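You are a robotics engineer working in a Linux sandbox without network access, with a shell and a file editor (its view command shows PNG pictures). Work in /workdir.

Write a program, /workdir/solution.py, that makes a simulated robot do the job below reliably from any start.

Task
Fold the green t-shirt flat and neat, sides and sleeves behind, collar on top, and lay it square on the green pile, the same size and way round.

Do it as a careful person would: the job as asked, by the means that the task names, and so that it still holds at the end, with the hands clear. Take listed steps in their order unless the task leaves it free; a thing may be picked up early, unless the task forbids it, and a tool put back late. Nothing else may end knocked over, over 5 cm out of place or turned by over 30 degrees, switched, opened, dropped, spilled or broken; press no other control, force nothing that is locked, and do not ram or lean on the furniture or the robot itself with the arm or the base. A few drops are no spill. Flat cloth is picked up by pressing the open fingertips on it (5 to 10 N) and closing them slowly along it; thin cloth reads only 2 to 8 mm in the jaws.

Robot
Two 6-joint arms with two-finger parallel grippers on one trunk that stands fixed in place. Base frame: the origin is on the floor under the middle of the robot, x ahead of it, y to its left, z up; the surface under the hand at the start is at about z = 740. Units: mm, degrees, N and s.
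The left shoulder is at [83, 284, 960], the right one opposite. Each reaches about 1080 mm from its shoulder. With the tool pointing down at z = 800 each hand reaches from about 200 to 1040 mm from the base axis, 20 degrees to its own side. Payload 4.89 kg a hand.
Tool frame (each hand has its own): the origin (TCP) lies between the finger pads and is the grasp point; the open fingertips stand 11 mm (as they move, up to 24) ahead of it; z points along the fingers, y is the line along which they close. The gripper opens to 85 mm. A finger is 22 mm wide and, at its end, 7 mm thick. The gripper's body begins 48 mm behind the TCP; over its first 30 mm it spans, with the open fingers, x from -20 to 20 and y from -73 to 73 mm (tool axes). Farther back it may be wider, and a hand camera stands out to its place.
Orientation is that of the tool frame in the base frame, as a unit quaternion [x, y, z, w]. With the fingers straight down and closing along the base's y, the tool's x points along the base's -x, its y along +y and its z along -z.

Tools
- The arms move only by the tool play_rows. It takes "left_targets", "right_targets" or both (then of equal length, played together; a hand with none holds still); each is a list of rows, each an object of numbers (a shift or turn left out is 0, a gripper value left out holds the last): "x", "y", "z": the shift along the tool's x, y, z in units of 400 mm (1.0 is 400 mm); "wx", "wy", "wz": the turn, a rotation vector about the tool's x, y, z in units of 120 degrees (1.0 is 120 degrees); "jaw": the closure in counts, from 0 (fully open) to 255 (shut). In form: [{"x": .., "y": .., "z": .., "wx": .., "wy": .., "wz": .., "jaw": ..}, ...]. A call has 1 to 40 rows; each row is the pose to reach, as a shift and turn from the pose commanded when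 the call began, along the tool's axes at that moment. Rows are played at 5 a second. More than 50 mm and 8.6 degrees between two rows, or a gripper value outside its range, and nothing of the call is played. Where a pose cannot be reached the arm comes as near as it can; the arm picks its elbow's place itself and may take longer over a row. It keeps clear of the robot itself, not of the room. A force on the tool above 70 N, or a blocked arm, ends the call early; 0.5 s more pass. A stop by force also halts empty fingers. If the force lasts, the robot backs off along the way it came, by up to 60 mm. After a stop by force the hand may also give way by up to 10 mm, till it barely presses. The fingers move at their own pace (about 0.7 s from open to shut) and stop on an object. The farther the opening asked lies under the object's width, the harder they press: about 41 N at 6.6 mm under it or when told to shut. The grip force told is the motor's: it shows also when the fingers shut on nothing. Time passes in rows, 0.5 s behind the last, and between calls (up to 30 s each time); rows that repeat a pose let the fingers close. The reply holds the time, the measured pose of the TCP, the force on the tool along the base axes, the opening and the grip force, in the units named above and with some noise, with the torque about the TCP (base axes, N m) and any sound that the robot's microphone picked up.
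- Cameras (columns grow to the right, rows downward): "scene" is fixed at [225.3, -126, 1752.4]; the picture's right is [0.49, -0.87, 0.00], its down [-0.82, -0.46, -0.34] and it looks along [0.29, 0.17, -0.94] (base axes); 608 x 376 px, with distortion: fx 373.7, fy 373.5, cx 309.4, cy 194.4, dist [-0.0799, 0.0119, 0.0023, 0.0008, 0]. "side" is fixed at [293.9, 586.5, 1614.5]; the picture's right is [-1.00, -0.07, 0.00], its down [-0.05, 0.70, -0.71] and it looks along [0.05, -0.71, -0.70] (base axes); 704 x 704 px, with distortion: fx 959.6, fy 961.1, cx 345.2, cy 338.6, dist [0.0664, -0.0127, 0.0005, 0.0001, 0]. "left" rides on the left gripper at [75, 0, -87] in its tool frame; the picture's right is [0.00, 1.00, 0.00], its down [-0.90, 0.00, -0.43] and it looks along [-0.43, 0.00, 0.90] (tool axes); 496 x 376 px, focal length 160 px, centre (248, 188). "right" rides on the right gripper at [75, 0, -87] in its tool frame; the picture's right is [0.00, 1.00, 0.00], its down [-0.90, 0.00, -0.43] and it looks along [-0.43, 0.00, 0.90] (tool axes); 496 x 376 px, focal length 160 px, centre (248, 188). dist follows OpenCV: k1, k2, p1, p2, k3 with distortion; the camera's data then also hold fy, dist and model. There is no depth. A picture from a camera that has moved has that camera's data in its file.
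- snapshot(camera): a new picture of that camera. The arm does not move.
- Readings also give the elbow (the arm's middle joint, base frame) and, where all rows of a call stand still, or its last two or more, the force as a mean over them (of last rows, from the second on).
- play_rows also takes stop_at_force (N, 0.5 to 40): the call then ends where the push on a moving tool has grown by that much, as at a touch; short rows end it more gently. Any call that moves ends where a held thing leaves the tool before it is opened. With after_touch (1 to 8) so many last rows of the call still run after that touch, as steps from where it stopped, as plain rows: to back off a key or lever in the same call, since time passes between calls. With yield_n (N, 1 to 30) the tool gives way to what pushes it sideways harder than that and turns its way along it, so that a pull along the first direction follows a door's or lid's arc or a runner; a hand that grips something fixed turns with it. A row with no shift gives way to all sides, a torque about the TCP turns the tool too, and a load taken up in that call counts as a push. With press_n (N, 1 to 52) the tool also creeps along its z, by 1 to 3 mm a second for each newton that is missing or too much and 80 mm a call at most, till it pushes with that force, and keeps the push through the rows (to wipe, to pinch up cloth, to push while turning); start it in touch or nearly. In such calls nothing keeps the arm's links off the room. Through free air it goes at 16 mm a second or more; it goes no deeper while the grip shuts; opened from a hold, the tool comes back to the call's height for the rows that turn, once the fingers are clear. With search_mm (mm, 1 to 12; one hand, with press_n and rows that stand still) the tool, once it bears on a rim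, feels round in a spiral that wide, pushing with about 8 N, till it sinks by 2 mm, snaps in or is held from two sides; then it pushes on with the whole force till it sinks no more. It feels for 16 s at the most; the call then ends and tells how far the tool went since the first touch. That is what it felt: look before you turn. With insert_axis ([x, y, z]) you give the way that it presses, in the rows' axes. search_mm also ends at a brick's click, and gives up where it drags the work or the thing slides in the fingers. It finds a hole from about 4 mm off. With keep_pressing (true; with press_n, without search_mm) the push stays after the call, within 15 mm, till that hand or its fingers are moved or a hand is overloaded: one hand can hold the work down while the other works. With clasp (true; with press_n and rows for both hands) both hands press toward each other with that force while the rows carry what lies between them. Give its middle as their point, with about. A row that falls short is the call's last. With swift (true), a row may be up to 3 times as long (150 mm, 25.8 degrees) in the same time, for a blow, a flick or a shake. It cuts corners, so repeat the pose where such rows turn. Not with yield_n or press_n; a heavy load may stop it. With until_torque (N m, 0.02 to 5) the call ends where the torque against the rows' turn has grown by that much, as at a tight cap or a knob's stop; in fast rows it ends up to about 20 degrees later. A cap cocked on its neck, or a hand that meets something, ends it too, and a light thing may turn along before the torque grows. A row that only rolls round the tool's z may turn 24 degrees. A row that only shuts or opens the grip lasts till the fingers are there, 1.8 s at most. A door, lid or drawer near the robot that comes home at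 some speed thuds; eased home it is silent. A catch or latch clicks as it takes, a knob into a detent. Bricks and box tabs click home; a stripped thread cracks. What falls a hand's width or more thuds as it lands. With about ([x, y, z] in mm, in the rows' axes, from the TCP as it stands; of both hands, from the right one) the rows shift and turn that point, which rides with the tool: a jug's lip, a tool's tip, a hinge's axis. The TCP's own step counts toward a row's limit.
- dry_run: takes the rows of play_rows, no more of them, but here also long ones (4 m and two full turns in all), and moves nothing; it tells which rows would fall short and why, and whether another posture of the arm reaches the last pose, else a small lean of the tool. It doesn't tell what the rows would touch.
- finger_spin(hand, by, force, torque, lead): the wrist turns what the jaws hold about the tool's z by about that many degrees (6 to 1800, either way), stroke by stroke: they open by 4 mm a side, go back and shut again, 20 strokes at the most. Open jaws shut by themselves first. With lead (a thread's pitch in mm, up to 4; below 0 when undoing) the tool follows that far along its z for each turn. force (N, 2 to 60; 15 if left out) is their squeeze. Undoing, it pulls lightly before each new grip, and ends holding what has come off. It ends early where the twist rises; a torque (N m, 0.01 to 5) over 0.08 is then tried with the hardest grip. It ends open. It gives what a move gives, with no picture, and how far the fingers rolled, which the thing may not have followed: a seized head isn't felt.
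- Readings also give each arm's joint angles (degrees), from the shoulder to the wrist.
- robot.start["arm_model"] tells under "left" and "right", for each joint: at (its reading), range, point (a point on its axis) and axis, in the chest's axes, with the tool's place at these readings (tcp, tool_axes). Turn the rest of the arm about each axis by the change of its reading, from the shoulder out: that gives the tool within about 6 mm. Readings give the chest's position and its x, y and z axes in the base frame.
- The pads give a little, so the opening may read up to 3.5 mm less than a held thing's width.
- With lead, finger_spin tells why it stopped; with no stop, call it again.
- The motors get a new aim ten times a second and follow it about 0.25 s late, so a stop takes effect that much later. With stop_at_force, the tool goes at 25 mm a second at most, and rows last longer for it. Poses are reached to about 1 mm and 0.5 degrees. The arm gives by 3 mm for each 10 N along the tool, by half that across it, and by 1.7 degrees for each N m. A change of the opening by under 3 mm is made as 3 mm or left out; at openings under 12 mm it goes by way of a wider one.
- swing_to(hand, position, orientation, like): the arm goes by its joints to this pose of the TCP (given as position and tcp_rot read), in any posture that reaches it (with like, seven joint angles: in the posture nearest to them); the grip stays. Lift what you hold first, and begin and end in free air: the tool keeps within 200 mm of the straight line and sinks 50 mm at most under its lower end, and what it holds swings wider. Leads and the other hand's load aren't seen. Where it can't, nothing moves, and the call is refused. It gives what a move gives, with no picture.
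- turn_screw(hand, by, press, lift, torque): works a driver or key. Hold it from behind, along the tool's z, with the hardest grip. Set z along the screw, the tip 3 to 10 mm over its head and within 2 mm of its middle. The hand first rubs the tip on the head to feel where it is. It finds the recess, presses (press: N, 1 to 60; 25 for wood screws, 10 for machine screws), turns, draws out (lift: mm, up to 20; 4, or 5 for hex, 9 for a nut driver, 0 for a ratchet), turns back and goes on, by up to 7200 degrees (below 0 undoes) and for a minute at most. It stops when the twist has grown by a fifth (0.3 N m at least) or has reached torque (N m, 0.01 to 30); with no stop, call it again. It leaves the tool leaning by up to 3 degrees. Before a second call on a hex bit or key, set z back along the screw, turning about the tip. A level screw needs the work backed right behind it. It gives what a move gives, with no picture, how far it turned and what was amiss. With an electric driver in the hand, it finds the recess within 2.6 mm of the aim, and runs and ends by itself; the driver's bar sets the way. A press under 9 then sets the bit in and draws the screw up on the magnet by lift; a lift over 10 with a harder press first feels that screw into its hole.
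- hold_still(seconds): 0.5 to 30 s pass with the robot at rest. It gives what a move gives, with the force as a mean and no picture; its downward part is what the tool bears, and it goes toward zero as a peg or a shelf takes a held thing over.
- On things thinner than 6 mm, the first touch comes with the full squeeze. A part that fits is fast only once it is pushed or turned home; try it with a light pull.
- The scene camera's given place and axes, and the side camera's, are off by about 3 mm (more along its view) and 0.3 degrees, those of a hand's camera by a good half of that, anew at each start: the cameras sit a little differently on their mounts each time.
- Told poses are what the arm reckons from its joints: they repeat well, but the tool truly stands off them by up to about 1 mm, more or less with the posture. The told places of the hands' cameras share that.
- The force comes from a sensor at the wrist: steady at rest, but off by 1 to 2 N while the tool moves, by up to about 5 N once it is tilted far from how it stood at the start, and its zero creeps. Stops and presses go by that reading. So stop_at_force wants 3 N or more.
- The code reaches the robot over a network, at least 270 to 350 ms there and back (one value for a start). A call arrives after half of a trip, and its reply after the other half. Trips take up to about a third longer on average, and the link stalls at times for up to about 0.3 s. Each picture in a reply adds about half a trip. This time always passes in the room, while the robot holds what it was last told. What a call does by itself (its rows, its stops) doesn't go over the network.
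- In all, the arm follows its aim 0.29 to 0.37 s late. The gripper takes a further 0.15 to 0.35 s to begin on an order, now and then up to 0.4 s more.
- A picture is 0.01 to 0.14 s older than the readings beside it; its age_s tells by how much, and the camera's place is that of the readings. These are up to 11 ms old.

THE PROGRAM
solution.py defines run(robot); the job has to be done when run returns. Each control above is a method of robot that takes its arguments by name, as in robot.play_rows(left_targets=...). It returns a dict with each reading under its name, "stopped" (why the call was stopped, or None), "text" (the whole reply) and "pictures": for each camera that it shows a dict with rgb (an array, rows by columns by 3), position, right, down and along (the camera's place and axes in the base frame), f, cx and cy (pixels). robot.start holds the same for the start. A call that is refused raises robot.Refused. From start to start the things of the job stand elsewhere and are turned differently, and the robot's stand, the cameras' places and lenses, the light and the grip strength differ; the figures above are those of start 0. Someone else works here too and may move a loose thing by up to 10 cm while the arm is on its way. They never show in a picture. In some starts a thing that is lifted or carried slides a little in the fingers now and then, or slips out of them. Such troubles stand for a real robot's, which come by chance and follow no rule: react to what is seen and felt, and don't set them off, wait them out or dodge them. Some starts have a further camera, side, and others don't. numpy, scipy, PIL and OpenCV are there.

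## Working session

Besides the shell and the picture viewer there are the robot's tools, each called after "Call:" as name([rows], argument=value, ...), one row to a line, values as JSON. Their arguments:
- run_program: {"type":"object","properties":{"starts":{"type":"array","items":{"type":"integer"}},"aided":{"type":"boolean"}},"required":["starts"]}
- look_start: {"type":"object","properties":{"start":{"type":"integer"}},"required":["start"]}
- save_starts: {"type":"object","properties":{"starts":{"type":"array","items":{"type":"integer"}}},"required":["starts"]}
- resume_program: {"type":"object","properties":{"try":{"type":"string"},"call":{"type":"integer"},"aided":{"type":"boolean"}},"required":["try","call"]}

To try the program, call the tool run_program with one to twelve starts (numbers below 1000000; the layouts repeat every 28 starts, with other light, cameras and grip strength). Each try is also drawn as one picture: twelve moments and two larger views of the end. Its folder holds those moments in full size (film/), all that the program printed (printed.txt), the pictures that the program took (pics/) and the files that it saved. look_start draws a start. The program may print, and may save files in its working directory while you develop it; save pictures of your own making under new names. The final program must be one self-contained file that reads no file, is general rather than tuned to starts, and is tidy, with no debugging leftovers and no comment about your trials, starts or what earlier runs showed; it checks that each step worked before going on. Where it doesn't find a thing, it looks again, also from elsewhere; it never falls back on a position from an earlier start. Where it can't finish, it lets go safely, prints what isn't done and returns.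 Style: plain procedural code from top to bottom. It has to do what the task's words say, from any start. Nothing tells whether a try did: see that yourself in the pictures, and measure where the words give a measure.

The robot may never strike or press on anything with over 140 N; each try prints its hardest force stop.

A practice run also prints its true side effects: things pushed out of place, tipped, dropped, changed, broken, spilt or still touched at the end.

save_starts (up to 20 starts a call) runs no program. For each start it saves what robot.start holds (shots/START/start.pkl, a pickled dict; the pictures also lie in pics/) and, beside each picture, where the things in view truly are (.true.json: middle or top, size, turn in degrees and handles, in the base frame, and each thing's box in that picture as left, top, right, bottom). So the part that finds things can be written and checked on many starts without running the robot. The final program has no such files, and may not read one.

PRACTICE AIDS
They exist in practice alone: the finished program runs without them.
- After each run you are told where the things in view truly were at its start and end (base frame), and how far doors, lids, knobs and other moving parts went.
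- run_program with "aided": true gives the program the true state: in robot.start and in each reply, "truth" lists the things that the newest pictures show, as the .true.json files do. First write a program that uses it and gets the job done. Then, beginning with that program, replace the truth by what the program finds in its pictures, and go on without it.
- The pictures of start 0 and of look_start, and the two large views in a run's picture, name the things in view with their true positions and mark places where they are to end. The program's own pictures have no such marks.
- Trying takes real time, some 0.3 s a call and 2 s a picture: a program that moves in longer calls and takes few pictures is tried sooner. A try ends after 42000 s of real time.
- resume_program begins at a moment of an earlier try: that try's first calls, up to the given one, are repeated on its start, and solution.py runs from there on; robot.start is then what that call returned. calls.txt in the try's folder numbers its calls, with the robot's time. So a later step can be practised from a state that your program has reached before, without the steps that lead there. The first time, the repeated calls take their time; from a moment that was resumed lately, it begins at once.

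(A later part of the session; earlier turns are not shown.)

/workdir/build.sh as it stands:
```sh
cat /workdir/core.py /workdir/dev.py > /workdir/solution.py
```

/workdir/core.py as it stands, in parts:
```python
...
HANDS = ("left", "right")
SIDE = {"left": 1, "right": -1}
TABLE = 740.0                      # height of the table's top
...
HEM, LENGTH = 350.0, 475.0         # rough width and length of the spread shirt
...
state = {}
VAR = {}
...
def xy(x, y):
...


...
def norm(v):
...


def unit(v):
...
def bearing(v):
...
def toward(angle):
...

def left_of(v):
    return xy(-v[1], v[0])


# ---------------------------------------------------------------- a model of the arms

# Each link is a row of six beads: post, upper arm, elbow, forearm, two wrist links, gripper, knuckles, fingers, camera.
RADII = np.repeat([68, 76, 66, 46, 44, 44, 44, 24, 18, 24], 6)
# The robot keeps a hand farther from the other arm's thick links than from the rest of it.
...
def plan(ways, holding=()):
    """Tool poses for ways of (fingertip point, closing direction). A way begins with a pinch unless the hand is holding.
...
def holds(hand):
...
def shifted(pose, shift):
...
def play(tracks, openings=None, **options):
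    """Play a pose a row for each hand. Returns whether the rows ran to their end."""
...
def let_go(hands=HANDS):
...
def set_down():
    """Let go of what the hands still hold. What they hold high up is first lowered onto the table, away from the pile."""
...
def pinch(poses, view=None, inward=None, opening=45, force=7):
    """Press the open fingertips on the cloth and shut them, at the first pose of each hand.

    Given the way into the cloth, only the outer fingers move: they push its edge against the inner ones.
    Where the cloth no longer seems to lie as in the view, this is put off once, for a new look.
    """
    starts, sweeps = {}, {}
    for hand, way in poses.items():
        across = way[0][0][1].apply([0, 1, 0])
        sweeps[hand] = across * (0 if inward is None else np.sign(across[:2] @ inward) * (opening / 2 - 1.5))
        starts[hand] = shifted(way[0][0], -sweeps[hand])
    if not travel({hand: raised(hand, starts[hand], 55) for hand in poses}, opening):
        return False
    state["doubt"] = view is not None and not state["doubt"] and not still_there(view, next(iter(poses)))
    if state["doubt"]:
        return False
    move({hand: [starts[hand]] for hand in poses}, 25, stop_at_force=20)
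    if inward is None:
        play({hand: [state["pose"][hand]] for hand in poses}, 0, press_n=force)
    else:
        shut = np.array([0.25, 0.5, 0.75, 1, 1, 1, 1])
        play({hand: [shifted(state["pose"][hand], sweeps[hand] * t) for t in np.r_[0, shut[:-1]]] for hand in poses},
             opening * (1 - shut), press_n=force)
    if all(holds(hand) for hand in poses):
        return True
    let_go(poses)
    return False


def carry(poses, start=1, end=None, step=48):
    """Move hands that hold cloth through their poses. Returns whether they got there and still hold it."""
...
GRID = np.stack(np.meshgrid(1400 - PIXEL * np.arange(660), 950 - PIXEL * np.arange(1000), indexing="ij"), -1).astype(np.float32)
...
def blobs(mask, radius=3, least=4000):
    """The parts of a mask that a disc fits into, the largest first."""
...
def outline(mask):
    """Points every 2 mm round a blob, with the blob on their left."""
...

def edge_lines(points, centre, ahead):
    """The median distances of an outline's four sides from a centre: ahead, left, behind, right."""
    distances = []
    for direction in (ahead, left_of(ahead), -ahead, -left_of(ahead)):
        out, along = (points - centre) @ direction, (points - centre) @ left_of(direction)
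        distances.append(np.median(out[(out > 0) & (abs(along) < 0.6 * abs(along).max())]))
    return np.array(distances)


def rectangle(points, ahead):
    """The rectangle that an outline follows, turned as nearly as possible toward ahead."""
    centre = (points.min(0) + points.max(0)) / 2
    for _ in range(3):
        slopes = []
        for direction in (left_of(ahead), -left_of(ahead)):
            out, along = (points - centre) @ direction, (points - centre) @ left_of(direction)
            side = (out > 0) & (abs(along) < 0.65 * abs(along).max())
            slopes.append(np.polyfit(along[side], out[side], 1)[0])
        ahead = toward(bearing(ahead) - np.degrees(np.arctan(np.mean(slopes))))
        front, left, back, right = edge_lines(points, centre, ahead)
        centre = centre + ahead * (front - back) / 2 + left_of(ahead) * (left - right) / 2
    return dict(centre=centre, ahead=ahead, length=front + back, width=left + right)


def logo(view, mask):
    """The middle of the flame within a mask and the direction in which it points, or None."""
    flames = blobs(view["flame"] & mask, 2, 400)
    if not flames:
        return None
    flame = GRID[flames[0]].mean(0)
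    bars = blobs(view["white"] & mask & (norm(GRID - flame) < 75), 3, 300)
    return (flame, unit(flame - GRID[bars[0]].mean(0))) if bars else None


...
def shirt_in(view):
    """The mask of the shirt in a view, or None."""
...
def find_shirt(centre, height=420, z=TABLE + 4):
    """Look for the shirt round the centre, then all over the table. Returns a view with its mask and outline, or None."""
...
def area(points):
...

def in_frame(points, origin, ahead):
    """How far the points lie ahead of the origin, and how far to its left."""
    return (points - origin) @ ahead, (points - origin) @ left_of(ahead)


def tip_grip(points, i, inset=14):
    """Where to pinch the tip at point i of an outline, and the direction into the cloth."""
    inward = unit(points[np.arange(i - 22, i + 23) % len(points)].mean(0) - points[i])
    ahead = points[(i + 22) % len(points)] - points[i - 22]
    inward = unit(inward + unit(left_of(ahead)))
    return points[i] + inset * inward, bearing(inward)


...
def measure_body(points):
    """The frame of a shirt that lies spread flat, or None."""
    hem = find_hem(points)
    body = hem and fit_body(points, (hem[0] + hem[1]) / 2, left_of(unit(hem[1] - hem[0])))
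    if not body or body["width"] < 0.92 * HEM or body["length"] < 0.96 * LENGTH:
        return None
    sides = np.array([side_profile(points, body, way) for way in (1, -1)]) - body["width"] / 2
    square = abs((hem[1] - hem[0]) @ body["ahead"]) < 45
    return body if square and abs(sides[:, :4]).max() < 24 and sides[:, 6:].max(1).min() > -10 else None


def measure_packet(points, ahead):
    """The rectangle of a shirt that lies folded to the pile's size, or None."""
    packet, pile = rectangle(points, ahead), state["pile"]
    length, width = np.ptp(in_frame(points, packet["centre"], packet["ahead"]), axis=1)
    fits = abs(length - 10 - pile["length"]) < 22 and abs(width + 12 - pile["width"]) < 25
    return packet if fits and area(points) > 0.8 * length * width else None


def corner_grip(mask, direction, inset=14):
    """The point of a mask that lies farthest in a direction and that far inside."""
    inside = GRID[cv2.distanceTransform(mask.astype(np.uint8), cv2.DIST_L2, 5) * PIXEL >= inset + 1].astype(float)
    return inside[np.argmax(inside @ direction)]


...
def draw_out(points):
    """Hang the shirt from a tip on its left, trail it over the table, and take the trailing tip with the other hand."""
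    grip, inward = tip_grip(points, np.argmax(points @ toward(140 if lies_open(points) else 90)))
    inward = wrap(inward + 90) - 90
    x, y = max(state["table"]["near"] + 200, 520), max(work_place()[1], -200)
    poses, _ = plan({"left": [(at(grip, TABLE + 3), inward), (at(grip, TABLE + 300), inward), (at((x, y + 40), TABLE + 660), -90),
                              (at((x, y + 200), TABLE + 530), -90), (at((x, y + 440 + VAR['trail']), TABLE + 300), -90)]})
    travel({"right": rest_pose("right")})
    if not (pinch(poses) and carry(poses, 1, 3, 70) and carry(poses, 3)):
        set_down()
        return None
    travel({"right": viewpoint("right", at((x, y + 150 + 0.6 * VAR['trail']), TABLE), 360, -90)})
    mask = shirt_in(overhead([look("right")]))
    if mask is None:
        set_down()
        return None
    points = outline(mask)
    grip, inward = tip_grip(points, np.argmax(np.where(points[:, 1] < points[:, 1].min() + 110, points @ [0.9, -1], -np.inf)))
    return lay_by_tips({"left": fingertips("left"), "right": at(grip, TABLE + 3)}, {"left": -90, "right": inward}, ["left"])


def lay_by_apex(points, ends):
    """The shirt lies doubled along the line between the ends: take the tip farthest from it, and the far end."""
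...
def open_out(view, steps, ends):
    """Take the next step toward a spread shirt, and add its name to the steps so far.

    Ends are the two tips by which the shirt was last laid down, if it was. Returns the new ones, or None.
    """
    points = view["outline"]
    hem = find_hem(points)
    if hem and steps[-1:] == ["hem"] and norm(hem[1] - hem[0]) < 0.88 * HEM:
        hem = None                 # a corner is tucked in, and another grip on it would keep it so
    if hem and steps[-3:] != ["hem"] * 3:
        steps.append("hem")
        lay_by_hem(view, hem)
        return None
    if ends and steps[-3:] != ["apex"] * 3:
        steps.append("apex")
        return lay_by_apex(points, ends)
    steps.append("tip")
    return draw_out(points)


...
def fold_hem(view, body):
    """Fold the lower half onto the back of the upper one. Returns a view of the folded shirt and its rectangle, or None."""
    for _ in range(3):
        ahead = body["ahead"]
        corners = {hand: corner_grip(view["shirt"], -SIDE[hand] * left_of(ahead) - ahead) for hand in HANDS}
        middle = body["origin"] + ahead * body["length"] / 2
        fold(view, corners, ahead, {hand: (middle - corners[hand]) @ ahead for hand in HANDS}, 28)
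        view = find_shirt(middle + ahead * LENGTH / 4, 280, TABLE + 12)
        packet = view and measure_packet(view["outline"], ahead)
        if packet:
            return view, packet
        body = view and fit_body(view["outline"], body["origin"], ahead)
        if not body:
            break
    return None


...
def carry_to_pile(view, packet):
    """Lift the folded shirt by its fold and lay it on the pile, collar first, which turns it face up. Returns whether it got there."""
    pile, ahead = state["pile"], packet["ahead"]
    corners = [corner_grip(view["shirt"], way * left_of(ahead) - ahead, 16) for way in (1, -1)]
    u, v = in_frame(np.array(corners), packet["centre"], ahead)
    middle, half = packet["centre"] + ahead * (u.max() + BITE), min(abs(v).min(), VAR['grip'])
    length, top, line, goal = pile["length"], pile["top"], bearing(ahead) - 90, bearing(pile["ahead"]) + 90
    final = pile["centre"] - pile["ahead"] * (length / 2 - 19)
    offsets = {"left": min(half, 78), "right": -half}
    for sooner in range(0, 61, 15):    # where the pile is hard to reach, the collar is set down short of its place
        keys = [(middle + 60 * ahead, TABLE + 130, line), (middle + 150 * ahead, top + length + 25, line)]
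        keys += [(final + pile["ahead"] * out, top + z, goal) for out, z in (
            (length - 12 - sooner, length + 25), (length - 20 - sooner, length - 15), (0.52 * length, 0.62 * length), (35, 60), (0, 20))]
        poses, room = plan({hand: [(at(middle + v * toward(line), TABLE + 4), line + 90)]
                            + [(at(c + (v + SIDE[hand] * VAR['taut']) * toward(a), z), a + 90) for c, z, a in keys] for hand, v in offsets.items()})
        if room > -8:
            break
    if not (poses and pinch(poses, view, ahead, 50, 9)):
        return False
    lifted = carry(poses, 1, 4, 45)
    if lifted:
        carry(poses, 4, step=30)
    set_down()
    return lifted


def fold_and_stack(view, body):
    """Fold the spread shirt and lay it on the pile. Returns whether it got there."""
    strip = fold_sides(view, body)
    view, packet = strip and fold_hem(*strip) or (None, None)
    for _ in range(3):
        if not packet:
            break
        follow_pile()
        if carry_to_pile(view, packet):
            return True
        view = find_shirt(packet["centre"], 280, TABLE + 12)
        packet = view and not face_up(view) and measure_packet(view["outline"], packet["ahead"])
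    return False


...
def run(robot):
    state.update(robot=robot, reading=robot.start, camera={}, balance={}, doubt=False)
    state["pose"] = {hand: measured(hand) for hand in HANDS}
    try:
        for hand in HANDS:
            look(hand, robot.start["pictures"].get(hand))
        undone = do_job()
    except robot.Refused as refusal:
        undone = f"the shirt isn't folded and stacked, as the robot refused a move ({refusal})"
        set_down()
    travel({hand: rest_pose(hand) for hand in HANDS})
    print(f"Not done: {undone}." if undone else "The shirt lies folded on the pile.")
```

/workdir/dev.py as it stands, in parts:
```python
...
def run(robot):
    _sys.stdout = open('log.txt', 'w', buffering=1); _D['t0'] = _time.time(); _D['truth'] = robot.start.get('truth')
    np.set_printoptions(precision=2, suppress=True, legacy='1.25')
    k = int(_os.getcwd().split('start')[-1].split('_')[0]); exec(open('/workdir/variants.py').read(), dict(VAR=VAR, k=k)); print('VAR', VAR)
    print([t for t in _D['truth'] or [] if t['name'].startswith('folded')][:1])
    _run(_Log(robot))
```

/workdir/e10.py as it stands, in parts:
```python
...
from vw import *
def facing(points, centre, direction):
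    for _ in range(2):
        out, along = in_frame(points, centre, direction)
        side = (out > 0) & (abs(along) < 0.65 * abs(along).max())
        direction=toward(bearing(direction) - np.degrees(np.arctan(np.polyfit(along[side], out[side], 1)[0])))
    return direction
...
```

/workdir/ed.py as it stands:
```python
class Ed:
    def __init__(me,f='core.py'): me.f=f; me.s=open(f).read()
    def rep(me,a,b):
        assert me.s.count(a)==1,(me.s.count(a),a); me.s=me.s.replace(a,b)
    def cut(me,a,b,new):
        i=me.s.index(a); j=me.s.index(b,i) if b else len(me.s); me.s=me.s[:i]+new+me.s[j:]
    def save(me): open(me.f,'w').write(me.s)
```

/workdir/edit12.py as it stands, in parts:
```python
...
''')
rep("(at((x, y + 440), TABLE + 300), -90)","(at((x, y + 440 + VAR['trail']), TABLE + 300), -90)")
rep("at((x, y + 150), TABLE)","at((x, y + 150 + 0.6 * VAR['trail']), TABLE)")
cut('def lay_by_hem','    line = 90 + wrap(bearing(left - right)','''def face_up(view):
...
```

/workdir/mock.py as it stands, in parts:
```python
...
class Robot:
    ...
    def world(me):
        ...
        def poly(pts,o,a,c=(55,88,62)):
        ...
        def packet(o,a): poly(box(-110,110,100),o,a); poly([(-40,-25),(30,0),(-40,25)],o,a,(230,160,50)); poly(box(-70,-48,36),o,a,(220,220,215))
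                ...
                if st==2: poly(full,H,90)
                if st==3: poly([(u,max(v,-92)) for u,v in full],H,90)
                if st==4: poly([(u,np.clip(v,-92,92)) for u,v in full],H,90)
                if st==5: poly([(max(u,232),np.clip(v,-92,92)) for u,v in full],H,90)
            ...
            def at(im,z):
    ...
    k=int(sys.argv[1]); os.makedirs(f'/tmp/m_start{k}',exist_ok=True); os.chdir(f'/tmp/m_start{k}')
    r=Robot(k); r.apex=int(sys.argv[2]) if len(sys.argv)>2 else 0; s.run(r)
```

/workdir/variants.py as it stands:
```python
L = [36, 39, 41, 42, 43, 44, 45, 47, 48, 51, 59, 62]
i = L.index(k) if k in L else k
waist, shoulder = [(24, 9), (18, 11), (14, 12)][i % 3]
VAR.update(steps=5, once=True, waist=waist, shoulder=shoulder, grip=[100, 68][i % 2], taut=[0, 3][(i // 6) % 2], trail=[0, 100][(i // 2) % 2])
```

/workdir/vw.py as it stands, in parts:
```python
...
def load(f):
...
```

```bash
cd /workdir && python3 - <<'P'
from ed import Ed
e=Ed()
e.cut('def rectangle(points, ahead):','def logo(','''def facing(points, direction):
    """The way that the side of an outline faces, which faces in about that direction."""
    for _ in range(3):
        out, along = in_frame(points, (points.min(0) + points.max(0)) / 2, direction)
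        side = (out > 0) & (abs(along) < 0.65 * abs(along).max())
        direction = toward(bearing(direction) - np.degrees(np.arctan(np.polyfit(along[side], out[side], 1)[0])))
    return direction


def rectangle(points, ahead):
    """The rectangle that an outline follows, turned as nearly as possible toward ahead."""
    ahead = left_of(unit(facing(points, -left_of(ahead)) - facing(points, left_of(ahead))))
    centre, distances = (points.min(0) + points.max(0)) / 2, []
    for direction in (ahead, left_of(ahead), -ahead, -left_of(ahead)):
        out, along = in_frame(points, centre, direction)
        distances.append(np.median(out[(out > 0) & (abs(along) < 0.6 * abs(along).max())]))
    front, left, back, right = distances
    centre = centre + ahead * (front - back) / 2 + left_of(ahead) * (left - right) / 2
    return dict(centre=centre, ahead=ahead, length=front + back, width=left + right)


''')
e.cut('def edge_lines(','def facing(','')
e.cut('def in_frame(','def tip_grip(','')
e.rep('''def left_of(v):
    return xy(-v[1], v[0])
''','''def left_of(v):
    return xy(-v[1], v[0])


def in_frame(points, origin, ahead):
    """How far the points lie ahead of the origin, and how far to its left."""
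    return (points - origin) @ ahead, (points - origin) @ left_of(ahead)
''')
e.rep('''def tip_grip(points, i, inset=14):
    """Where to pinch the tip at point i of an outline, and the direction into the cloth."""
''','''def tip_grip(points, i):
    """Where to pinch the tip at point i of an outline, deeper after a miss, and the direction into the cloth."""
    inset = 14 + 9 * min(state["misses"], 2)
''')
e.rep('''    if all(holds(hand) for hand in poses):
        return True
    let_go(poses)
    return False
''','''    held = all(map(holds, poses))
    state["misses"] = 0 if held else state["misses"] + 1
    if not held:
        let_go(poses)
    return held
''')
e.rep("balance={}, doubt=False)","balance={}, doubt=False, misses=0)")
e.rep('''    square = abs((hem[1] - hem[0]) @ body["ahead"]) < 45
    return body if square and abs(sides[:, :4]).max() < 24 and sides[:, 6:].max(1).min() > -10 else None
''','''    square = abs((hem[1] - hem[0]) @ body["ahead"]) < 45 and abs(sides[:, :4]).max() < 24
    u, v = in_frame(points, body["origin"], body["ahead"])
    shoulders = v[u > 0.85 * body["length"]]       # these are narrow where a sleeve is tucked under
    return body if square and min(shoulders.max(), -shoulders.min()) > 0.44 * HEM else None
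''')
e.cut('def measure_packet(','def corner_grip(','''def measure_packet(points, ahead):
    """The frame (the fold's middle and the way to the collar) of a shirt that is folded to fit the pile, or None."""
    ahead, pile = -facing(points, -ahead), state["pile"]
    u, v = in_frame(points, 0, ahead)
    fits = abs(np.ptp(u) - 10 - pile["length"]) < 22 and abs(np.ptp(v) + 22 - pile["width"]) < VAR['slack']
    if not fits or area(points) < 0.8 * np.ptp(u) * np.ptp(v):
        return None
    across = v[u < u.min() + 50]
    return dict(origin=ahead * np.median(u[u < u.min() + 15]) + left_of(ahead) * (across.max() + across.min()) / 2,
                ahead=ahead, width=np.ptp(across))


''')
e.rep("        return lay_by_apex(points, ends)\n","        return lay_by_apex(points, ends) or ends\n")
e.rep('''        ahead = body["ahead"]
        corners = {hand: corner_grip(view["shirt"], -SIDE''','''        ahead = rectangle(view["outline"], body["ahead"])["ahead"]
        corners = {hand: corner_grip(view["shirt"], -SIDE''')
e.rep("Returns a view of the folded shirt and its rectangle, or None.","Returns a view of the folded shirt and its frame, or None.")
e.cut('''    corners = [corner_grip(view["shirt"], way * left_of(ahead) - ahead, 16)''','''    for sooner in range''','''    middle, half = packet["origin"] + VAR['depth'] * ahead, min(packet["width"] / 2 - 15, 78)
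    length, top, line, goal = pile["length"], pile["top"], bearing(ahead) - 90, bearing(pile["ahead"]) + 90
    final = pile["centre"] - pile["ahead"] * (length / 2 - VAR['depth'] + 3) + 6 * left_of(pile["ahead"])     # the upper flap opens more
''')
e.rep('''(35, 60), (0, 20))]
        poses, room = plan({hand: [(at(middle + v * toward(line), TABLE + 4), line + 90)]
                            + [(at(c + (v + SIDE[hand] * VAR['taut']) * toward(a), z), a + 90) for c, z, a in keys] for hand, v in offsets.items()})
''','''(35, 60), (0, VAR['drop']))]
        poses, room = plan({hand: [(at(middle + way * half * toward(line), TABLE + 4), line + 90)]
                            + [(at(c + way * (half + 3) * toward(a), z), a + 90) for c, z, a in keys] for hand, way in SIDE.items()})
''')
e.rep('''    if lifted:
        carry(poses, 4, step=30)
    set_down()
''','''    if lifted and carry(poses, 4, step=30):
        play({hand: [shifted(state["pose"][hand], at(-pile["ahead"] * VAR['wipe'] * t, 0)) for t in (0, 0.3, 0.65, 1)] for hand in HANDS}, 30)
    else:
        set_down()
''')
e.rep('view = find_shirt(packet["centre"], 280, TABLE + 12)','view = find_shirt(packet["origin"] + packet["ahead"] * LENGTH / 4, 280, TABLE + 12)')
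e.rep("y + 440 + VAR['trail'])","y + 440)")
e.rep("y + 150 + 0.6 * VAR['trail'])","y + 150)")
e.save()
open('variants.py','w').write('''L = [37, 38, 40, 46, 49, 50, 52, 53, 54, 55, 58, 60]
i = L.index(k) if k in L else k
waist, shoulder = [(20, 20), (27, 21), (25, 27)][i % 3]
wipe, drop = [(12, 20), (12, 34), (26, 20), (12, 20)][(i // 3) % 4]
VAR.update(steps=6, once=True, waist=waist, shoulder=shoulder, slack=35, depth=[22, 16][i % 2], wipe=wipe, drop=drop)
''')
P
sed -i 's/np.clip(v,-92,92)/np.clip(v,-86,86)/g; s/max(v,-92)/max(v,-86)/' mock.py
sed -i "s/r=Robot(k); r.apex/r=Robot(k); r.apex/" mock.py
python3 e9.py | awk '{print $1,$2}' | tr '\n' ';'; echo; python3 - <<'P'
import glob,pickle,re,numpy as np
from vw import *
core.VAR['slack']=35
for k in (36,39,41,43,47,51,59):
    fs=sorted(glob.glob(f'runs/012_start{k}/v*.pkl')); W=[(f,pickle.load(open(f,'rb'))[4]) for f in fs]
    view,truth,_,_=load([f for f,w in W if w.startswith('fold_hem')][-1]); m=shirt_in(view); p=measure_packet(outline(m),xy(0,1))
    if p:
        cs=np.array([corner_grip(m,w*left_of(p['ahead'])-p['ahead'],16) for w in (1,-1)]); print(k,p,np.round(in_frame(cs,p['origin'],p['ahead'])).tolist())
    old=dict(state['pile'])
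    view,truth,_,pics=load([f for f,w in W if 'measure_pile' in w][-1]); part=min(blobs(view["cloth"], 20, 25000), key=lambda part: norm(GRID[part].mean(0) - old['centre']))
    r=rectangle(outline(part),logo(view,part)[1]); print('   pile new-old',(r['centre']-old['centre']).round(1),round(bearing(r['ahead'])-bearing(old['ahead']),2),round(r['length']-old['length'],1),round(r['width']-old['width'],1),round(r['width']))
P
```

```text
008_13/v09 True;008_13/v10 True;008_13/v11 True;008_14/v09 False;008_16/v09 True;008_17/v09 False;008_18/v09 True;008_22/v09 True;008_22/v10 True;008_22/v11 True;011_24/v09 True;011_26/v09 False;011_27/v09 True;011_28/v09 True;011_29/v09 True;011_30/v09 True;011_31/v10 True;011_32/v11 False;011_34/v10 True;011_35/v09 True;012_36/v13 False;012_39/v13 False;012_41/v16 True;012_42/v13 False;012_42/v16 False;012_43/v13 False;012_43/v16 True;012_44/v13 False;012_45/v23 False;012_47/v13 True;012_48/v13 True;012_51/v13 True;012_59/v13 True;012_62/v20 False;
36 {'origin': array([550.53122147, 186.48788273]), 'ahead': array([0.02650938, 0.99964856]), 'width': np.float64(215.57754309840152)} [[19.0, 22.0], [89.0, -89.0]]
   pile new-old [-0.2  0.3] -0.04 -0.6 -0.6 210
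   pile new-old [-0.5 -0.1] -0.12 -1.2 -0.9 209
41 {'origin': array([816.72135844, 128.70870583]), 'ahead': array([0.07441596, 0.99722729]), 'width': np.float64(195.65468526282484)} [[18.0, 21.0], [78.0, -80.0]]
   pile new-old [0.1 0.2] -0.16 0.2 0.6 209
43 {'origin': array([551.95129756, 317.37842227]), 'ahead': array([-0.07582553,  0.9971211 ]), 'width': np.float64(189.6925850938676)} [[20.0, 19.0], [77.0, -74.0]]
   pile new-old [0.3 0. ] -0.32 -0.5 0.5 210
47 {'origin': array([552.66292531,  51.38859112]), 'ahead': array([0.04905877, 0.99879589]), 'width': np.float64(200.05253069353518)} [[19.0, 19.0], [80.0, -81.0]]
   pile new-old [-0.3  0.1] -0.25 -0.8 -0.3 209
51 {'origin': array([631.48317198,  56.50428441]), 'ahead': array([0.04408867, 0.99902762]), 'width': np.float64(211.33968487326774)} [[22.0, 21.0], [89.0, -88.0]]
   pile new-old [ 0.5 -0.2] -0.11 0.0 -0.4 209
59 {'origin': array([647.91522525,  58.7515077 ]), 'ahead': array([0.03291139, 0.99945827]), 'width': np.float64(207.33426274290423)} [[18.0, 18.0], [87.0, -84.0]]
   pile new-old [0.4 0. ] -0.02 0.1 0.2 210
```

```bash
cd /workdir && python3 - <<'P'
from ed import Ed
e=Ed()
e.rep('min(packet["width"] / 2 - 15, 78)','min(packet["width"] / 2 - 19, 78)')
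e.rep("(length / 2 - VAR['depth'] + 3)","(length / 2 - VAR['depth'] + 7)")
e.save()
e=Ed('variants.py'); e.rep('[22, 16]','[27, 19]'); e.save()
P
time sh ms.sh 9 10 12 18 21 22 24 25 26 27 2 4
```

```text
    r = getattr(s.robot, name)(**kw); _D['n'] += 1
  File "/workdir/mock.py", line 61, in play_rows
    if me.open[h]<10 and q['jaw']<255: assert 'let_go' in [f.name for f in __import__('traceback').extract_stack()],'opened a holding hand'
                                              ^^^^^^^^^^^^^^^^^^^^^^^^^^^^^^^^^^^^^^^^^^^^^^^^^^^^^^^^^^^^^^^^^^^^^
AssertionError: opened a holding hand
    r = getattr(s.robot, name)(**kw); _D['n'] += 1
  File "/workdir/mock.py", line 61, in play_rows
    if me.open[h]<10 and q['jaw']<255: assert 'let_go' in [f.name for f in __import__('traceback').extract_stack()],'opened a holding hand'
                                              ^^^^^^^^^^^^^^^^^^^^^^^^^^^^^^^^^^^^^^^^^^^^^^^^^^^^^^^^^^^^^^^^^^^^^
AssertionError: opened a holding hand
    r = getattr(s.robot, name)(**kw); _D['n'] += 1
  File "/workdir/mock.py", line 61, in play_rows
    if me.open[h]<10 and q['jaw']<255: assert 'let_go' in [f.name for f in __import__('traceback').extract_stack()],'opened a holding hand'
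                                              ^^^^^^^^^^^^^^^^^^^^^^^^^^^^^^^^^^^^^^^^^^^^^^^^^^^^^^^^^^^^^^^^^^^^^
AssertionError: opened a holding hand
    r = getattr(s.robot, name)(**kw); _D['n'] += 1
  File "/workdir/mock.py", line 61, in play_rows
    if me.open[h]<10 and q['jaw']<255: assert 'let_go' in [f.name for f in __import__('traceback').extract_stack()],'opened a holding hand'
                                              ^^^^^^^^^^^^^^^^^^^^^^^^^^^^^^^^^^^^^^^^^^^^^^^^^^^^^^^^^^^^^^^^^^^^^
AssertionError: opened a holding hand
    r = getattr(s.robot, name)(**kw); _D['n'] += 1
  File "/workdir/mock.py", line 61, in play_rows
    if me.open[h]<10 and q['jaw']<255: assert 'let_go' in [f.name for f in __import__('traceback').extract_stack()],'opened a holding hand'
                                              ^^^^^^^^^^^^^^^^^^^^^^^^^^^^^^^^^^^^^^^^^^^^^^^^^^^^^^^^^^^^^^^^^^^^^
AssertionError: opened a holding hand
    r = getattr(s.robot, name)(**kw); _D['n'] += 1
  File "/workdir/mock.py", line 61, in play_rows
    if me.open[h]<10 and q['jaw']<255: assert 'let_go' in [f.name for f in __import__('traceback').extract_stack()],'opened a holding hand'
                                              ^^^^^^^^^^^^^^^^^^^^^^^^^^^^^^^^^^^^^^^^^^^^^^^^^^^^^^^^^^^^^^^^^^^^^
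AssertionError: opened a holding hand
    r = getattr(s.robot, name)(**kw); _D['n'] += 1
  File "/workdir/mock.py", line 61, in play_rows
    if me.open[h]<10 and q['jaw']<255: assert 'let_go' in [f.name for f in __import__('traceback').extract_stack()],'opened a holding hand'
                                              ^^^^^^^^^^^^^^^^^^^^^^^^^^^^^^^^^^^^^^^^^^^^^^^^^^^^^^^^^^^^^^^^^^^^^
AssertionError: opened a holding hand
    r = getattr(s.robot, name)(**kw); _D['n'] += 1
  File "/workdir/mock.py", line 61, in play_rows
    if me.open[h]<10 and q['jaw']<255: assert 'let_go' in [f.name for f in __import__('traceback').extract_stack()],'opened a holding hand'
                                              ^^^^^^^^^^^^^^^^^^^^^^^^^^^^^^^^^^^^^^^^^^^^^^^^^^^^^^^^^^^^^^^^^^^^^
AssertionError: opened a holding hand
    r = getattr(s.robot, name)(**kw); _D['n'] += 1
  File "/workdir/mock.py", line 61, in play_rows
    if me.open[h]<10 and q['jaw']<255: assert 'let_go' in [f.name for f in __import__('traceback').extract_stack()],'opened a holding hand'
                                              ^^^^^^^^^^^^^^^^^^^^^^^^^^^^^^^^^^^^^^^^^^^^^^^^^^^^^^^^^^^^^^^^^^^^^
AssertionError: opened a holding hand
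    r = getattr(s.robot, name)(**kw); _D['n'] += 1
  File "/workdir/mock.py", line 61, in play_rows
    if me.open[h]<10 and q['jaw']<255: assert 'let_go' in [f.name for f in __import__('traceback').extract_stack()],'opened a holding hand'
                                              ^^^^^^^^^^^^^^^^^^^^^^^^^^^^^^^^^^^^^^^^^^^^^^^^^^^^^^^^^^^^^^^^^^^^^
AssertionError: opened a holding hand
    r = getattr(s.robot, name)(**kw); _D['n'] += 1
  File "/workdir/mock.py", line 61, in play_rows
    if me.open[h]<10 and q['jaw']<255: assert 'let_go' in [f.name for f in __import__('traceback').extract_stack()],'opened a holding hand'
                                              ^^^^^^^^^^^^^^^^^^^^^^^^^^^^^^^^^^^^^^^^^^^^^^^^^^^^^^^^^^^^^^^^^^^^^
AssertionError: opened a holding hand
    r = getattr(s.robot, name)(**kw); _D['n'] += 1
  File "/workdir/mock.py", line 61, in play_rows
    if me.open[h]<10 and q['jaw']<255: assert 'let_go' in [f.name for f in __import__('traceback').extract_stack()],'opened a holding hand'
                                              ^^^^^^^^^^^^^^^^^^^^^^^^^^^^^^^^^^^^^^^^^^^^^^^^^^^^^^^^^^^^^^^^^^^^^
AssertionError: opened a holding hand
9 draw_out:20 draw_out:36 lay_by_he:20 lay_by_he:16 fold_side:60 fold_side:47 fold_hem:24 carry_to_:22 | gap 14 196.0 #105 [26s] carry_to_pile/carry/carry t=1
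10 draw_out:28 draw_out:36 lay_by_he:20 fold_side:60 fold_side:60 fold_hem:25 carry_to_:21 | gap 16 160.0 #89 [22s] carry_to_pile/carry/carry t=16
12 draw_out:18 draw_out:26 lay_by_he:16 fold_side:20 fold_side:60 fold_hem:19 carry_to_:20 | gap 10 160.8 #89 [21s] carry_to_pile/carry/carry t=16
18 draw_out:28 draw_out:30 lay_by_he:18 fold_side:60 fold_side:25 fold_hem:23 carry_to_:23 | gap 16 160.6 #89 [20s] carry_to_pile/carry/carry t=16
21 draw_out:20 draw_out:36 lay_by_he:20 lay_by_he:16 fold_side:60 fold_side:45 fold_hem:22 carry_to_:23 | gap 15 195.8 #105 [25s] carry_to_pile/carry/carry t=1
22 draw_out:27 draw_out:36 lay_by_he:18 fold_side:60 fold_side:60 fold_hem:27 carry_to_:16 | gap 13 164.6 #89 [21s] carry_to_pile/carry/carry t=16
24 draw_out:20 draw_out:36 lay_by_he:17 fold_side:60 fold_side:60 fold_hem:23 carry_to_:21 | gap 8 162.8 #89 [19s] carry_to_pile/carry/carry t=16
25 draw_out:17 draw_out:29 lay_by_he:18 lay_by_he:18 fold_side:19 fold_side:60 fold_hem:21 carry_to_:19 | gap 11 197.2 #105 [25s] carry_to_pile/carry/carry t=1
26 draw_out:19 draw_out:22 lay_by_he:18 fold_side:28 fold_side:45 fold_hem:24 carry_to_:23 | gap 8 163.6 #89 [21s] carry_to_pile/carry/carry t=16
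27 draw_out:22 draw_out:61 lay_by_he:19 lay_by_he:19 fold_side:20 fold_side:60 fold_hem:23 carry_to_:21 | gap 15 196.6 #105 [26s] carry_to_pile/carry/carry t=1
2 draw_out:21 draw_out:31 lay_by_he:18 fold_side:60 fold_side:29 fold_hem:21 carry_to_:17 | gap 18 161.2 #89 [22s] carry_to_pile/carry/carry t=16
4 draw_out:19 draw_out:36 lay_by_he:18 fold_side:60 fold_side:60 fold_hem:23 carry_to_:18 | gap 13 160.2 #89 [20s] carry_to_pile/carry/carry t=16
real	2m24.310s
user	4m27.280s
sys	0m4.201s
```

```bash
cd /workdir && python3 - <<'P'
from ed import Ed
e=Ed()
e.rep('''def let_go(hands=HANDS):
    play({hand: [state["pose"][hand]] for hand in hands}, 30)
''','''def let_go(hands=HANDS, away=None):
    """Open the fingers. Moving away meanwhile keeps the inner ones from pushing a wrinkle into the cloth."""
    shifts = [0] if away is None else np.outer([0, 0.3, 0.65, 1], at(away, 0))
    play({hand: [shifted(state["pose"][hand], shift) for shift in shifts] for hand in hands}, 30)
''')
e.rep('''        play({hand: [shifted(state["pose"][hand], at(-pile["ahead"] * VAR['wipe'] * t, 0)) for t in (0, 0.3, 0.65, 1)] for hand in HANDS}, 30)
''','''        let_go(away=-VAR['wipe'] * pile["ahead"])
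''')
e.save()
P
sh ms.sh 10 12 26 4; cp core.py core_013.py
```

```text
10 draw_out:28 draw_out:36 lay_by_he:20 fold_side:60 fold_side:60 fold_hem:25 carry_to_:21 | gap 16 169.2 Not done: once.
12 draw_out:18 draw_out:26 lay_by_he:16 fold_side:20 fold_side:60 fold_hem:19 carry_to_:20 | gap 10 170.0 Not done: once.
26 draw_out:19 draw_out:22 lay_by_he:18 fold_side:28 fold_side:45 fold_hem:24 carry_to_:23 | gap 8 172.4 Not done: once.
4 draw_out:19 draw_out:36 lay_by_he:18 fold_side:60 fold_side:60 fold_hem:23 carry_to_:18 | gap 13 169.2 Not done: once.
```

Call:
run_program(starts=[37,38,40,46,49,50,52,53,54,55,58,60], aided=true)

```text
start 37: the program ran to its end; ended at 280 s after 109 calls; force stops 0; side effects: none; picture: runs/013_start37/film.png
truly, at the start (base frame, mm): green t-shirt middle [474.0, -42.0, 766.0], its own corners (two of the hem, then the upper outer ends) [[415.0, -43.0, 746.0], [457.0, -9.0, 742.0], [471.0, -77.0, 741.0], [527.0, 94.0, 747.0]], the middle of its top edge [526.0, -22.0, 742.0], 21% lying open; folded green t-shirt middle [457.0, -395.0, 771.0], turned -93.0 degrees; folded green t-shirt middle [454.0, -406.0, 750.0], turned -95.0 degrees
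truly, at the end (base frame, mm): green t-shirt middle [455.0, -402.0, 797.0], its own corners (two of the hem, then the upper outer ends) [[565.0, -367.0, 786.0], [545.0, -518.0, 772.0], [468.0, -495.0, 800.0], [524.0, -421.0, 798.0]], the middle of its top edge [563.0, -411.0, 794.0], 26% lying open; folded green t-shirt middle [457.0, -395.0, 771.0], turned -93.0 degrees; folded green t-shirt middle [454.0, -406.0, 750.0], turned -95.0 degrees

start 38: the program ran to its end; ended at 294 s after 125 calls; force stops 0; side effects: none; picture: runs/013_start38/film.png
truly, at the start (base frame, mm): green t-shirt middle [631.0, -44.0, 766.0], its own corners (two of the hem, then the upper outer ends) [[571.0, -43.0, 746.0], [614.0, -11.0, 742.0], [627.0, -79.0, 741.0], [689.0, 90.0, 747.0]], the middle of its top edge [683.0, -26.0, 742.0], 21% lying open; folded green t-shirt middle [659.0, -412.0, 771.0], turned -62.0 degrees; folded green t-shirt middle [662.0, -419.0, 750.0], turned -65.0 degrees
truly, at the end (base frame, mm): green t-shirt middle [656.0, -412.0, 796.0], its own corners (two of the hem, then the upper outer ends) [[711.0, -332.0, 788.0], [733.0, -425.0, 783.0], [759.0, -439.0, 795.0], [710.0, -399.0, 796.0]], the middle of its top edge [754.0, -334.0, 784.0], 31% lying open; folded green t-shirt middle [659.0, -412.0, 771.0], turned -62.0 degrees; folded green t-shirt middle [662.0, -419.0, 750.0], turned -65.0 degrees

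start 40: the program ran to its end; ended at 289 s after 111 calls; force stops 0; side effects: none; picture: runs/013_start40/film.png
truly, at the start (base frame, mm): green t-shirt middle [747.0, 117.0, 766.0], its own corners (two of the hem, then the upper outer ends) [[695.0, 86.0, 746.0], [715.0, 136.0, 742.0], [761.0, 85.0, 741.0], [725.0, 261.0, 747.0]], the middle of its top edge [781.0, 160.0, 742.0], 20% lying open; folded green t-shirt middle [698.0, -286.0, 771.0], turned -109.0 degrees; folded green t-shirt middle [694.0, -292.0, 750.0], turned -111.0 degrees
truly, at the end (base frame, mm): green t-shirt middle [691.0, -286.0, 797.0], its own corners (two of the hem, then the upper outer ends) [[800.0, -301.0, 787.0], [755.0, -386.0, 797.0], [724.0, -266.0, 796.0], [712.0, -373.0, 808.0]], the middle of its top edge [786.0, -337.0, 788.0], 25% lying open; folded green t-shirt middle [698.0, -286.0, 771.0], turned -109.0 degrees; folded green t-shirt middle [694.0, -292.0, 750.0], turned -111.0 degrees

start 46: the program ran to its end; ended at 273 s after 111 calls; force stops 0; side effects: none; picture: runs/013_start46/film.png
truly, at the start (base frame, mm): green t-shirt middle [427.0, 59.0, 766.0], its own corners (two of the hem, then the upper outer ends) [[385.0, 15.0, 746.0], [391.0, 69.0, 742.0], [449.0, 32.0, 741.0], [366.0, 192.0, 747.0]], the middle of its top edge [448.0, 110.0, 742.0], 20% lying open; folded green t-shirt middle [485.0, -265.0, 771.0], turned -82.0 degrees; folded green t-shirt middle [487.0, -267.0, 750.0], turned -84.0 degrees
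truly, at the end (base frame, mm): green t-shirt middle [471.0, -271.0, 796.0], its own corners (two of the hem, then the upper outer ends) [[565.0, -192.0, 798.0], [575.0, -320.0, 787.0], [521.0, -236.0, 789.0], [525.0, -321.0, 804.0]], the middle of its top edge [580.0, -276.0, 789.0], 27% lying open; folded green t-shirt middle [484.0, -265.0, 771.0], turned -82.0 degrees; folded green t-shirt middle [487.0, -267.0, 750.0], turned -84.0 degrees

start 49: the program ran to its end; ended at 253 s after 95 calls; force stops 0; side effects: none; picture: runs/013_start49/film.png
truly, at the start (base frame, mm): green t-shirt middle [451.0, -32.0, 766.0], its own corners (two of the hem, then the upper outer ends) [[391.0, -35.0, 746.0], [432.0, 0.0, 742.0], [448.0, -67.0, 741.0], [500.0, 105.0, 747.0]], the middle of its top edge [501.0, -10.0, 742.0], 20% lying open; folded green t-shirt middle [457.0, -385.0, 771.0], turned -98.0 degrees; folded green t-shirt middle [453.0, -399.0, 750.0], turned -101.0 degrees
truly, at the end (base frame, mm): green t-shirt middle [441.0, -381.0, 797.0], its own corners (two of the hem, then the upper outer ends) [[531.0, -388.0, 791.0], [513.0, -495.0, 785.0], [487.0, -348.0, 796.0], [500.0, -441.0, 811.0]], the middle of its top edge [551.0, -410.0, 783.0], 25% lying open; folded green t-shirt middle [457.0, -385.0, 771.0], turned -98.0 degrees; folded green t-shirt middle [453.0, -399.0, 750.0], turned -101.0 degrees

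start 50: the program ran to its end; ended at 293 s after 115 calls; force stops 0; side effects: none; picture: runs/013_start50/film.png
truly, at the start (base frame, mm): green t-shirt middle [507.0, 17.0, 766.0], its own corners (two of the hem, then the upper outer ends) [[455.0, -11.0, 746.0], [477.0, 38.0, 742.0], [521.0, -15.0, 741.0], [492.0, 163.0, 747.0]], the middle of its top edge [544.0, 59.0, 742.0], 21% lying open; folded green t-shirt middle [603.0, -454.0, 771.0], turned -111.0 degrees; folded green t-shirt middle [599.0, -458.0, 750.0], turned -114.0 degrees
truly, at the end (base frame, mm): green t-shirt middle [664.0, 189.0, 753.0], its own corners (two of the hem, then the upper outer ends) [[651.0, 300.0, 749.0], [673.0, 322.0, 745.0], [731.0, 194.0, 756.0], [602.0, 232.0, 752.0]], the middle of its top edge [665.0, 296.0, 741.0], 24% lying open; folded green t-shirt middle [603.0, -454.0, 771.0], turned -111.0 degrees; folded green t-shirt middle [599.0, -458.0, 750.0], turned -114.0 degrees

start 52: the program ran to its end; ended at 246 s after 95 calls; force stops 0; side effects: none; picture: runs/013_start52/film.png
truly, at the start (base frame, mm): green t-shirt middle [546.0, 41.0, 766.0], its own corners (two of the hem, then the upper outer ends) [[494.0, 10.0, 746.0], [514.0, 60.0, 742.0], [560.0, 9.0, 741.0], [525.0, 185.0, 747.0]], the middle of its top edge [580.0, 84.0, 742.0], 20% lying open; folded green t-shirt middle [540.0, -440.0, 771.0], turned -73.0 degrees; folded green t-shirt middle [542.0, -442.0, 750.0], turned -75.0 degrees
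truly, at the end (base frame, mm): green t-shirt middle [526.0, -441.0, 797.0], its own corners (two of the hem, then the upper outer ends) [[617.0, -374.0, 788.0], [636.0, -480.0, 793.0], [555.0, -396.0, 800.0], [595.0, -427.0, 812.0]], the middle of its top edge [634.0, -406.0, 783.0], 25% lying open; folded green t-shirt middle [540.0, -440.0, 771.0], turned -73.0 degrees; folded green t-shirt middle [542.0, -442.0, 750.0], turned -75.0 degrees

start 53: the program ran to its end; ended at 247 s after 95 calls; force stops 0; side effects: none; picture: runs/013_start53/film.png
truly, at the start (base frame, mm): green t-shirt middle [681.0, 86.0, 766.0], its own corners (two of the hem, then the upper outer ends) [[625.0, 65.0, 746.0], [654.0, 111.0, 742.0], [690.0, 52.0, 741.0], [686.0, 232.0, 747.0]], the middle of its top edge [723.0, 122.0, 742.0], 20% lying open; folded green t-shirt middle [759.0, -379.0, 771.0], turned -84.0 degrees; folded green t-shirt middle [761.0, -383.0, 750.0], turned -86.0 degrees
truly, at the end (base frame, mm): green t-shirt middle [756.0, -377.0, 799.0], its own corners (two of the hem, then the upper outer ends) [[849.0, -310.0, 784.0], [839.0, -440.0, 787.0], [786.0, -352.0, 796.0], [845.0, -368.0, 791.0]], the middle of its top edge [873.0, -373.0, 783.0], 26% lying open; folded green t-shirt middle [759.0, -379.0, 771.0], turned -84.0 degrees; folded green t-shirt middle [761.0, -383.0, 750.0], turned -86.0 degrees

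start 54: the program ran to its end; ended at 239 s after 95 calls; force stops 0; side effects: none; picture: runs/013_start54/film.png
truly, at the start (base frame, mm): green t-shirt middle [406.0, -15.0, 766.0], its own corners (two of the hem, then the upper outer ends) [[347.0, -16.0, 746.0], [389.0, 18.0, 742.0], [403.0, -50.0, 741.0], [459.0, 121.0, 747.0]], the middle of its top edge [458.0, 5.0, 742.0], 20% lying open; folded green t-shirt middle [523.0, -392.0, 771.0], turned -84.0 degrees; folded green t-shirt middle [526.0, -397.0, 750.0], turned -87.0 degrees
truly, at the end (base frame, mm): green t-shirt middle [510.0, -383.0, 797.0], its own corners (two of the hem, then the upper outer ends) [[612.0, -364.0, 792.0], [634.0, -462.0, 791.0], [500.0, -300.0, 792.0], [582.0, -406.0, 812.0]], the middle of its top edge [628.0, -372.0, 783.0], 24% lying open; folded green t-shirt middle [523.0, -392.0, 771.0], turned -84.0 degrees; folded green t-shirt middle [526.0, -397.0, 750.0], turned -87.0 degrees

start 55: the program ran to its end; ended at 237 s after 95 calls; force stops 0; side effects: none; picture: runs/013_start55/film.png
truly, at the start (base frame, mm): green t-shirt middle [606.0, -108.0, 766.0], its own corners (two of the hem, then the upper outer ends) [[546.0, -107.0, 746.0], [589.0, -75.0, 742.0], [602.0, -143.0, 741.0], [663.0, 26.0, 747.0]], the middle of its top edge [658.0, -89.0, 742.0], 20% lying open; folded green t-shirt middle [641.0, -443.0, 771.0], turned -96.0 degrees; folded green t-shirt middle [638.0, -456.0, 750.0], turned -98.0 degrees
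truly, at the end (base frame, mm): green t-shirt middle [650.0, -450.0, 798.0], its own corners (two of the hem, then the upper outer ends) [[747.0, -355.0, 751.0], [701.0, -565.0, 779.0], [690.0, -440.0, 800.0], [739.0, -438.0, 794.0]], the middle of its top edge [757.0, -496.0, 783.0], 30% lying open; folded green t-shirt middle [641.0, -443.0, 771.0], turned -96.0 degrees; folded green t-shirt middle [638.0, -456.0, 750.0], turned -98.0 degrees

start 58: the program ran to its end; ended at 280 s after 111 calls; force stops 0; side effects: none; picture: runs/013_start58/film.png
truly, at the start (base frame, mm): green t-shirt middle [557.0, 42.0, 766.0], its own corners (two of the hem, then the upper outer ends) [[509.0, 8.0, 746.0], [524.0, 59.0, 742.0], [574.0, 12.0, 741.0], [524.0, 184.0, 747.0]], the middle of its top edge [588.0, 88.0, 742.0], 20% lying open; folded green t-shirt middle [616.0, -265.0, 771.0], turned -105.0 degrees; folded green t-shirt middle [612.0, -275.0, 750.0], turned -108.0 degrees
truly, at the end (base frame, mm): green t-shirt middle [608.0, -253.0, 799.0], its own corners (two of the hem, then the upper outer ends) [[696.0, -261.0, 787.0], [672.0, -344.0, 786.0], [650.0, -207.0, 798.0], [661.0, -327.0, 814.0]], the middle of its top edge [727.0, -285.0, 783.0], 25% lying open; folded green t-shirt middle [616.0, -265.0, 771.0], turned -105.0 degrees; folded green t-shirt middle [612.0, -275.0, 750.0], turned -108.0 degrees

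start 60: the program ran to its end; ended at 242 s after 99 calls; force stops 0; side effects: none; picture: runs/013_start60/film.png
truly, at the start (base frame, mm): green t-shirt middle [555.0, -35.0, 766.0], its own corners (two of the hem, then the upper outer ends) [[504.0, -67.0, 746.0], [523.0, -16.0, 742.0], [570.0, -67.0, 741.0], [530.0, 109.0, 747.0]], the middle of its top edge [588.0, 9.0, 742.0], 20% lying open; folded green t-shirt middle [586.0, -389.0, 771.0], turned -82.0 degrees; folded green t-shirt middle [589.0, -392.0, 750.0], turned -85.0 degrees
truly, at the end (base frame, mm): green t-shirt middle [596.0, -62.0, 776.0], its own corners (two of the hem, then the upper outer ends) [[562.0, -61.0, 741.0], [571.0, -117.0, 742.0], [590.0, -60.0, 764.0], [713.0, -97.0, 747.0]], the middle of its top edge [670.0, -89.0, 768.0], 18% lying open; folded green t-shirt middle [586.0, -389.0, 771.0], turned -82.0 degrees; folded green t-shirt middle [589.0, -392.0, 750.0], turned -85.0 degrees
```

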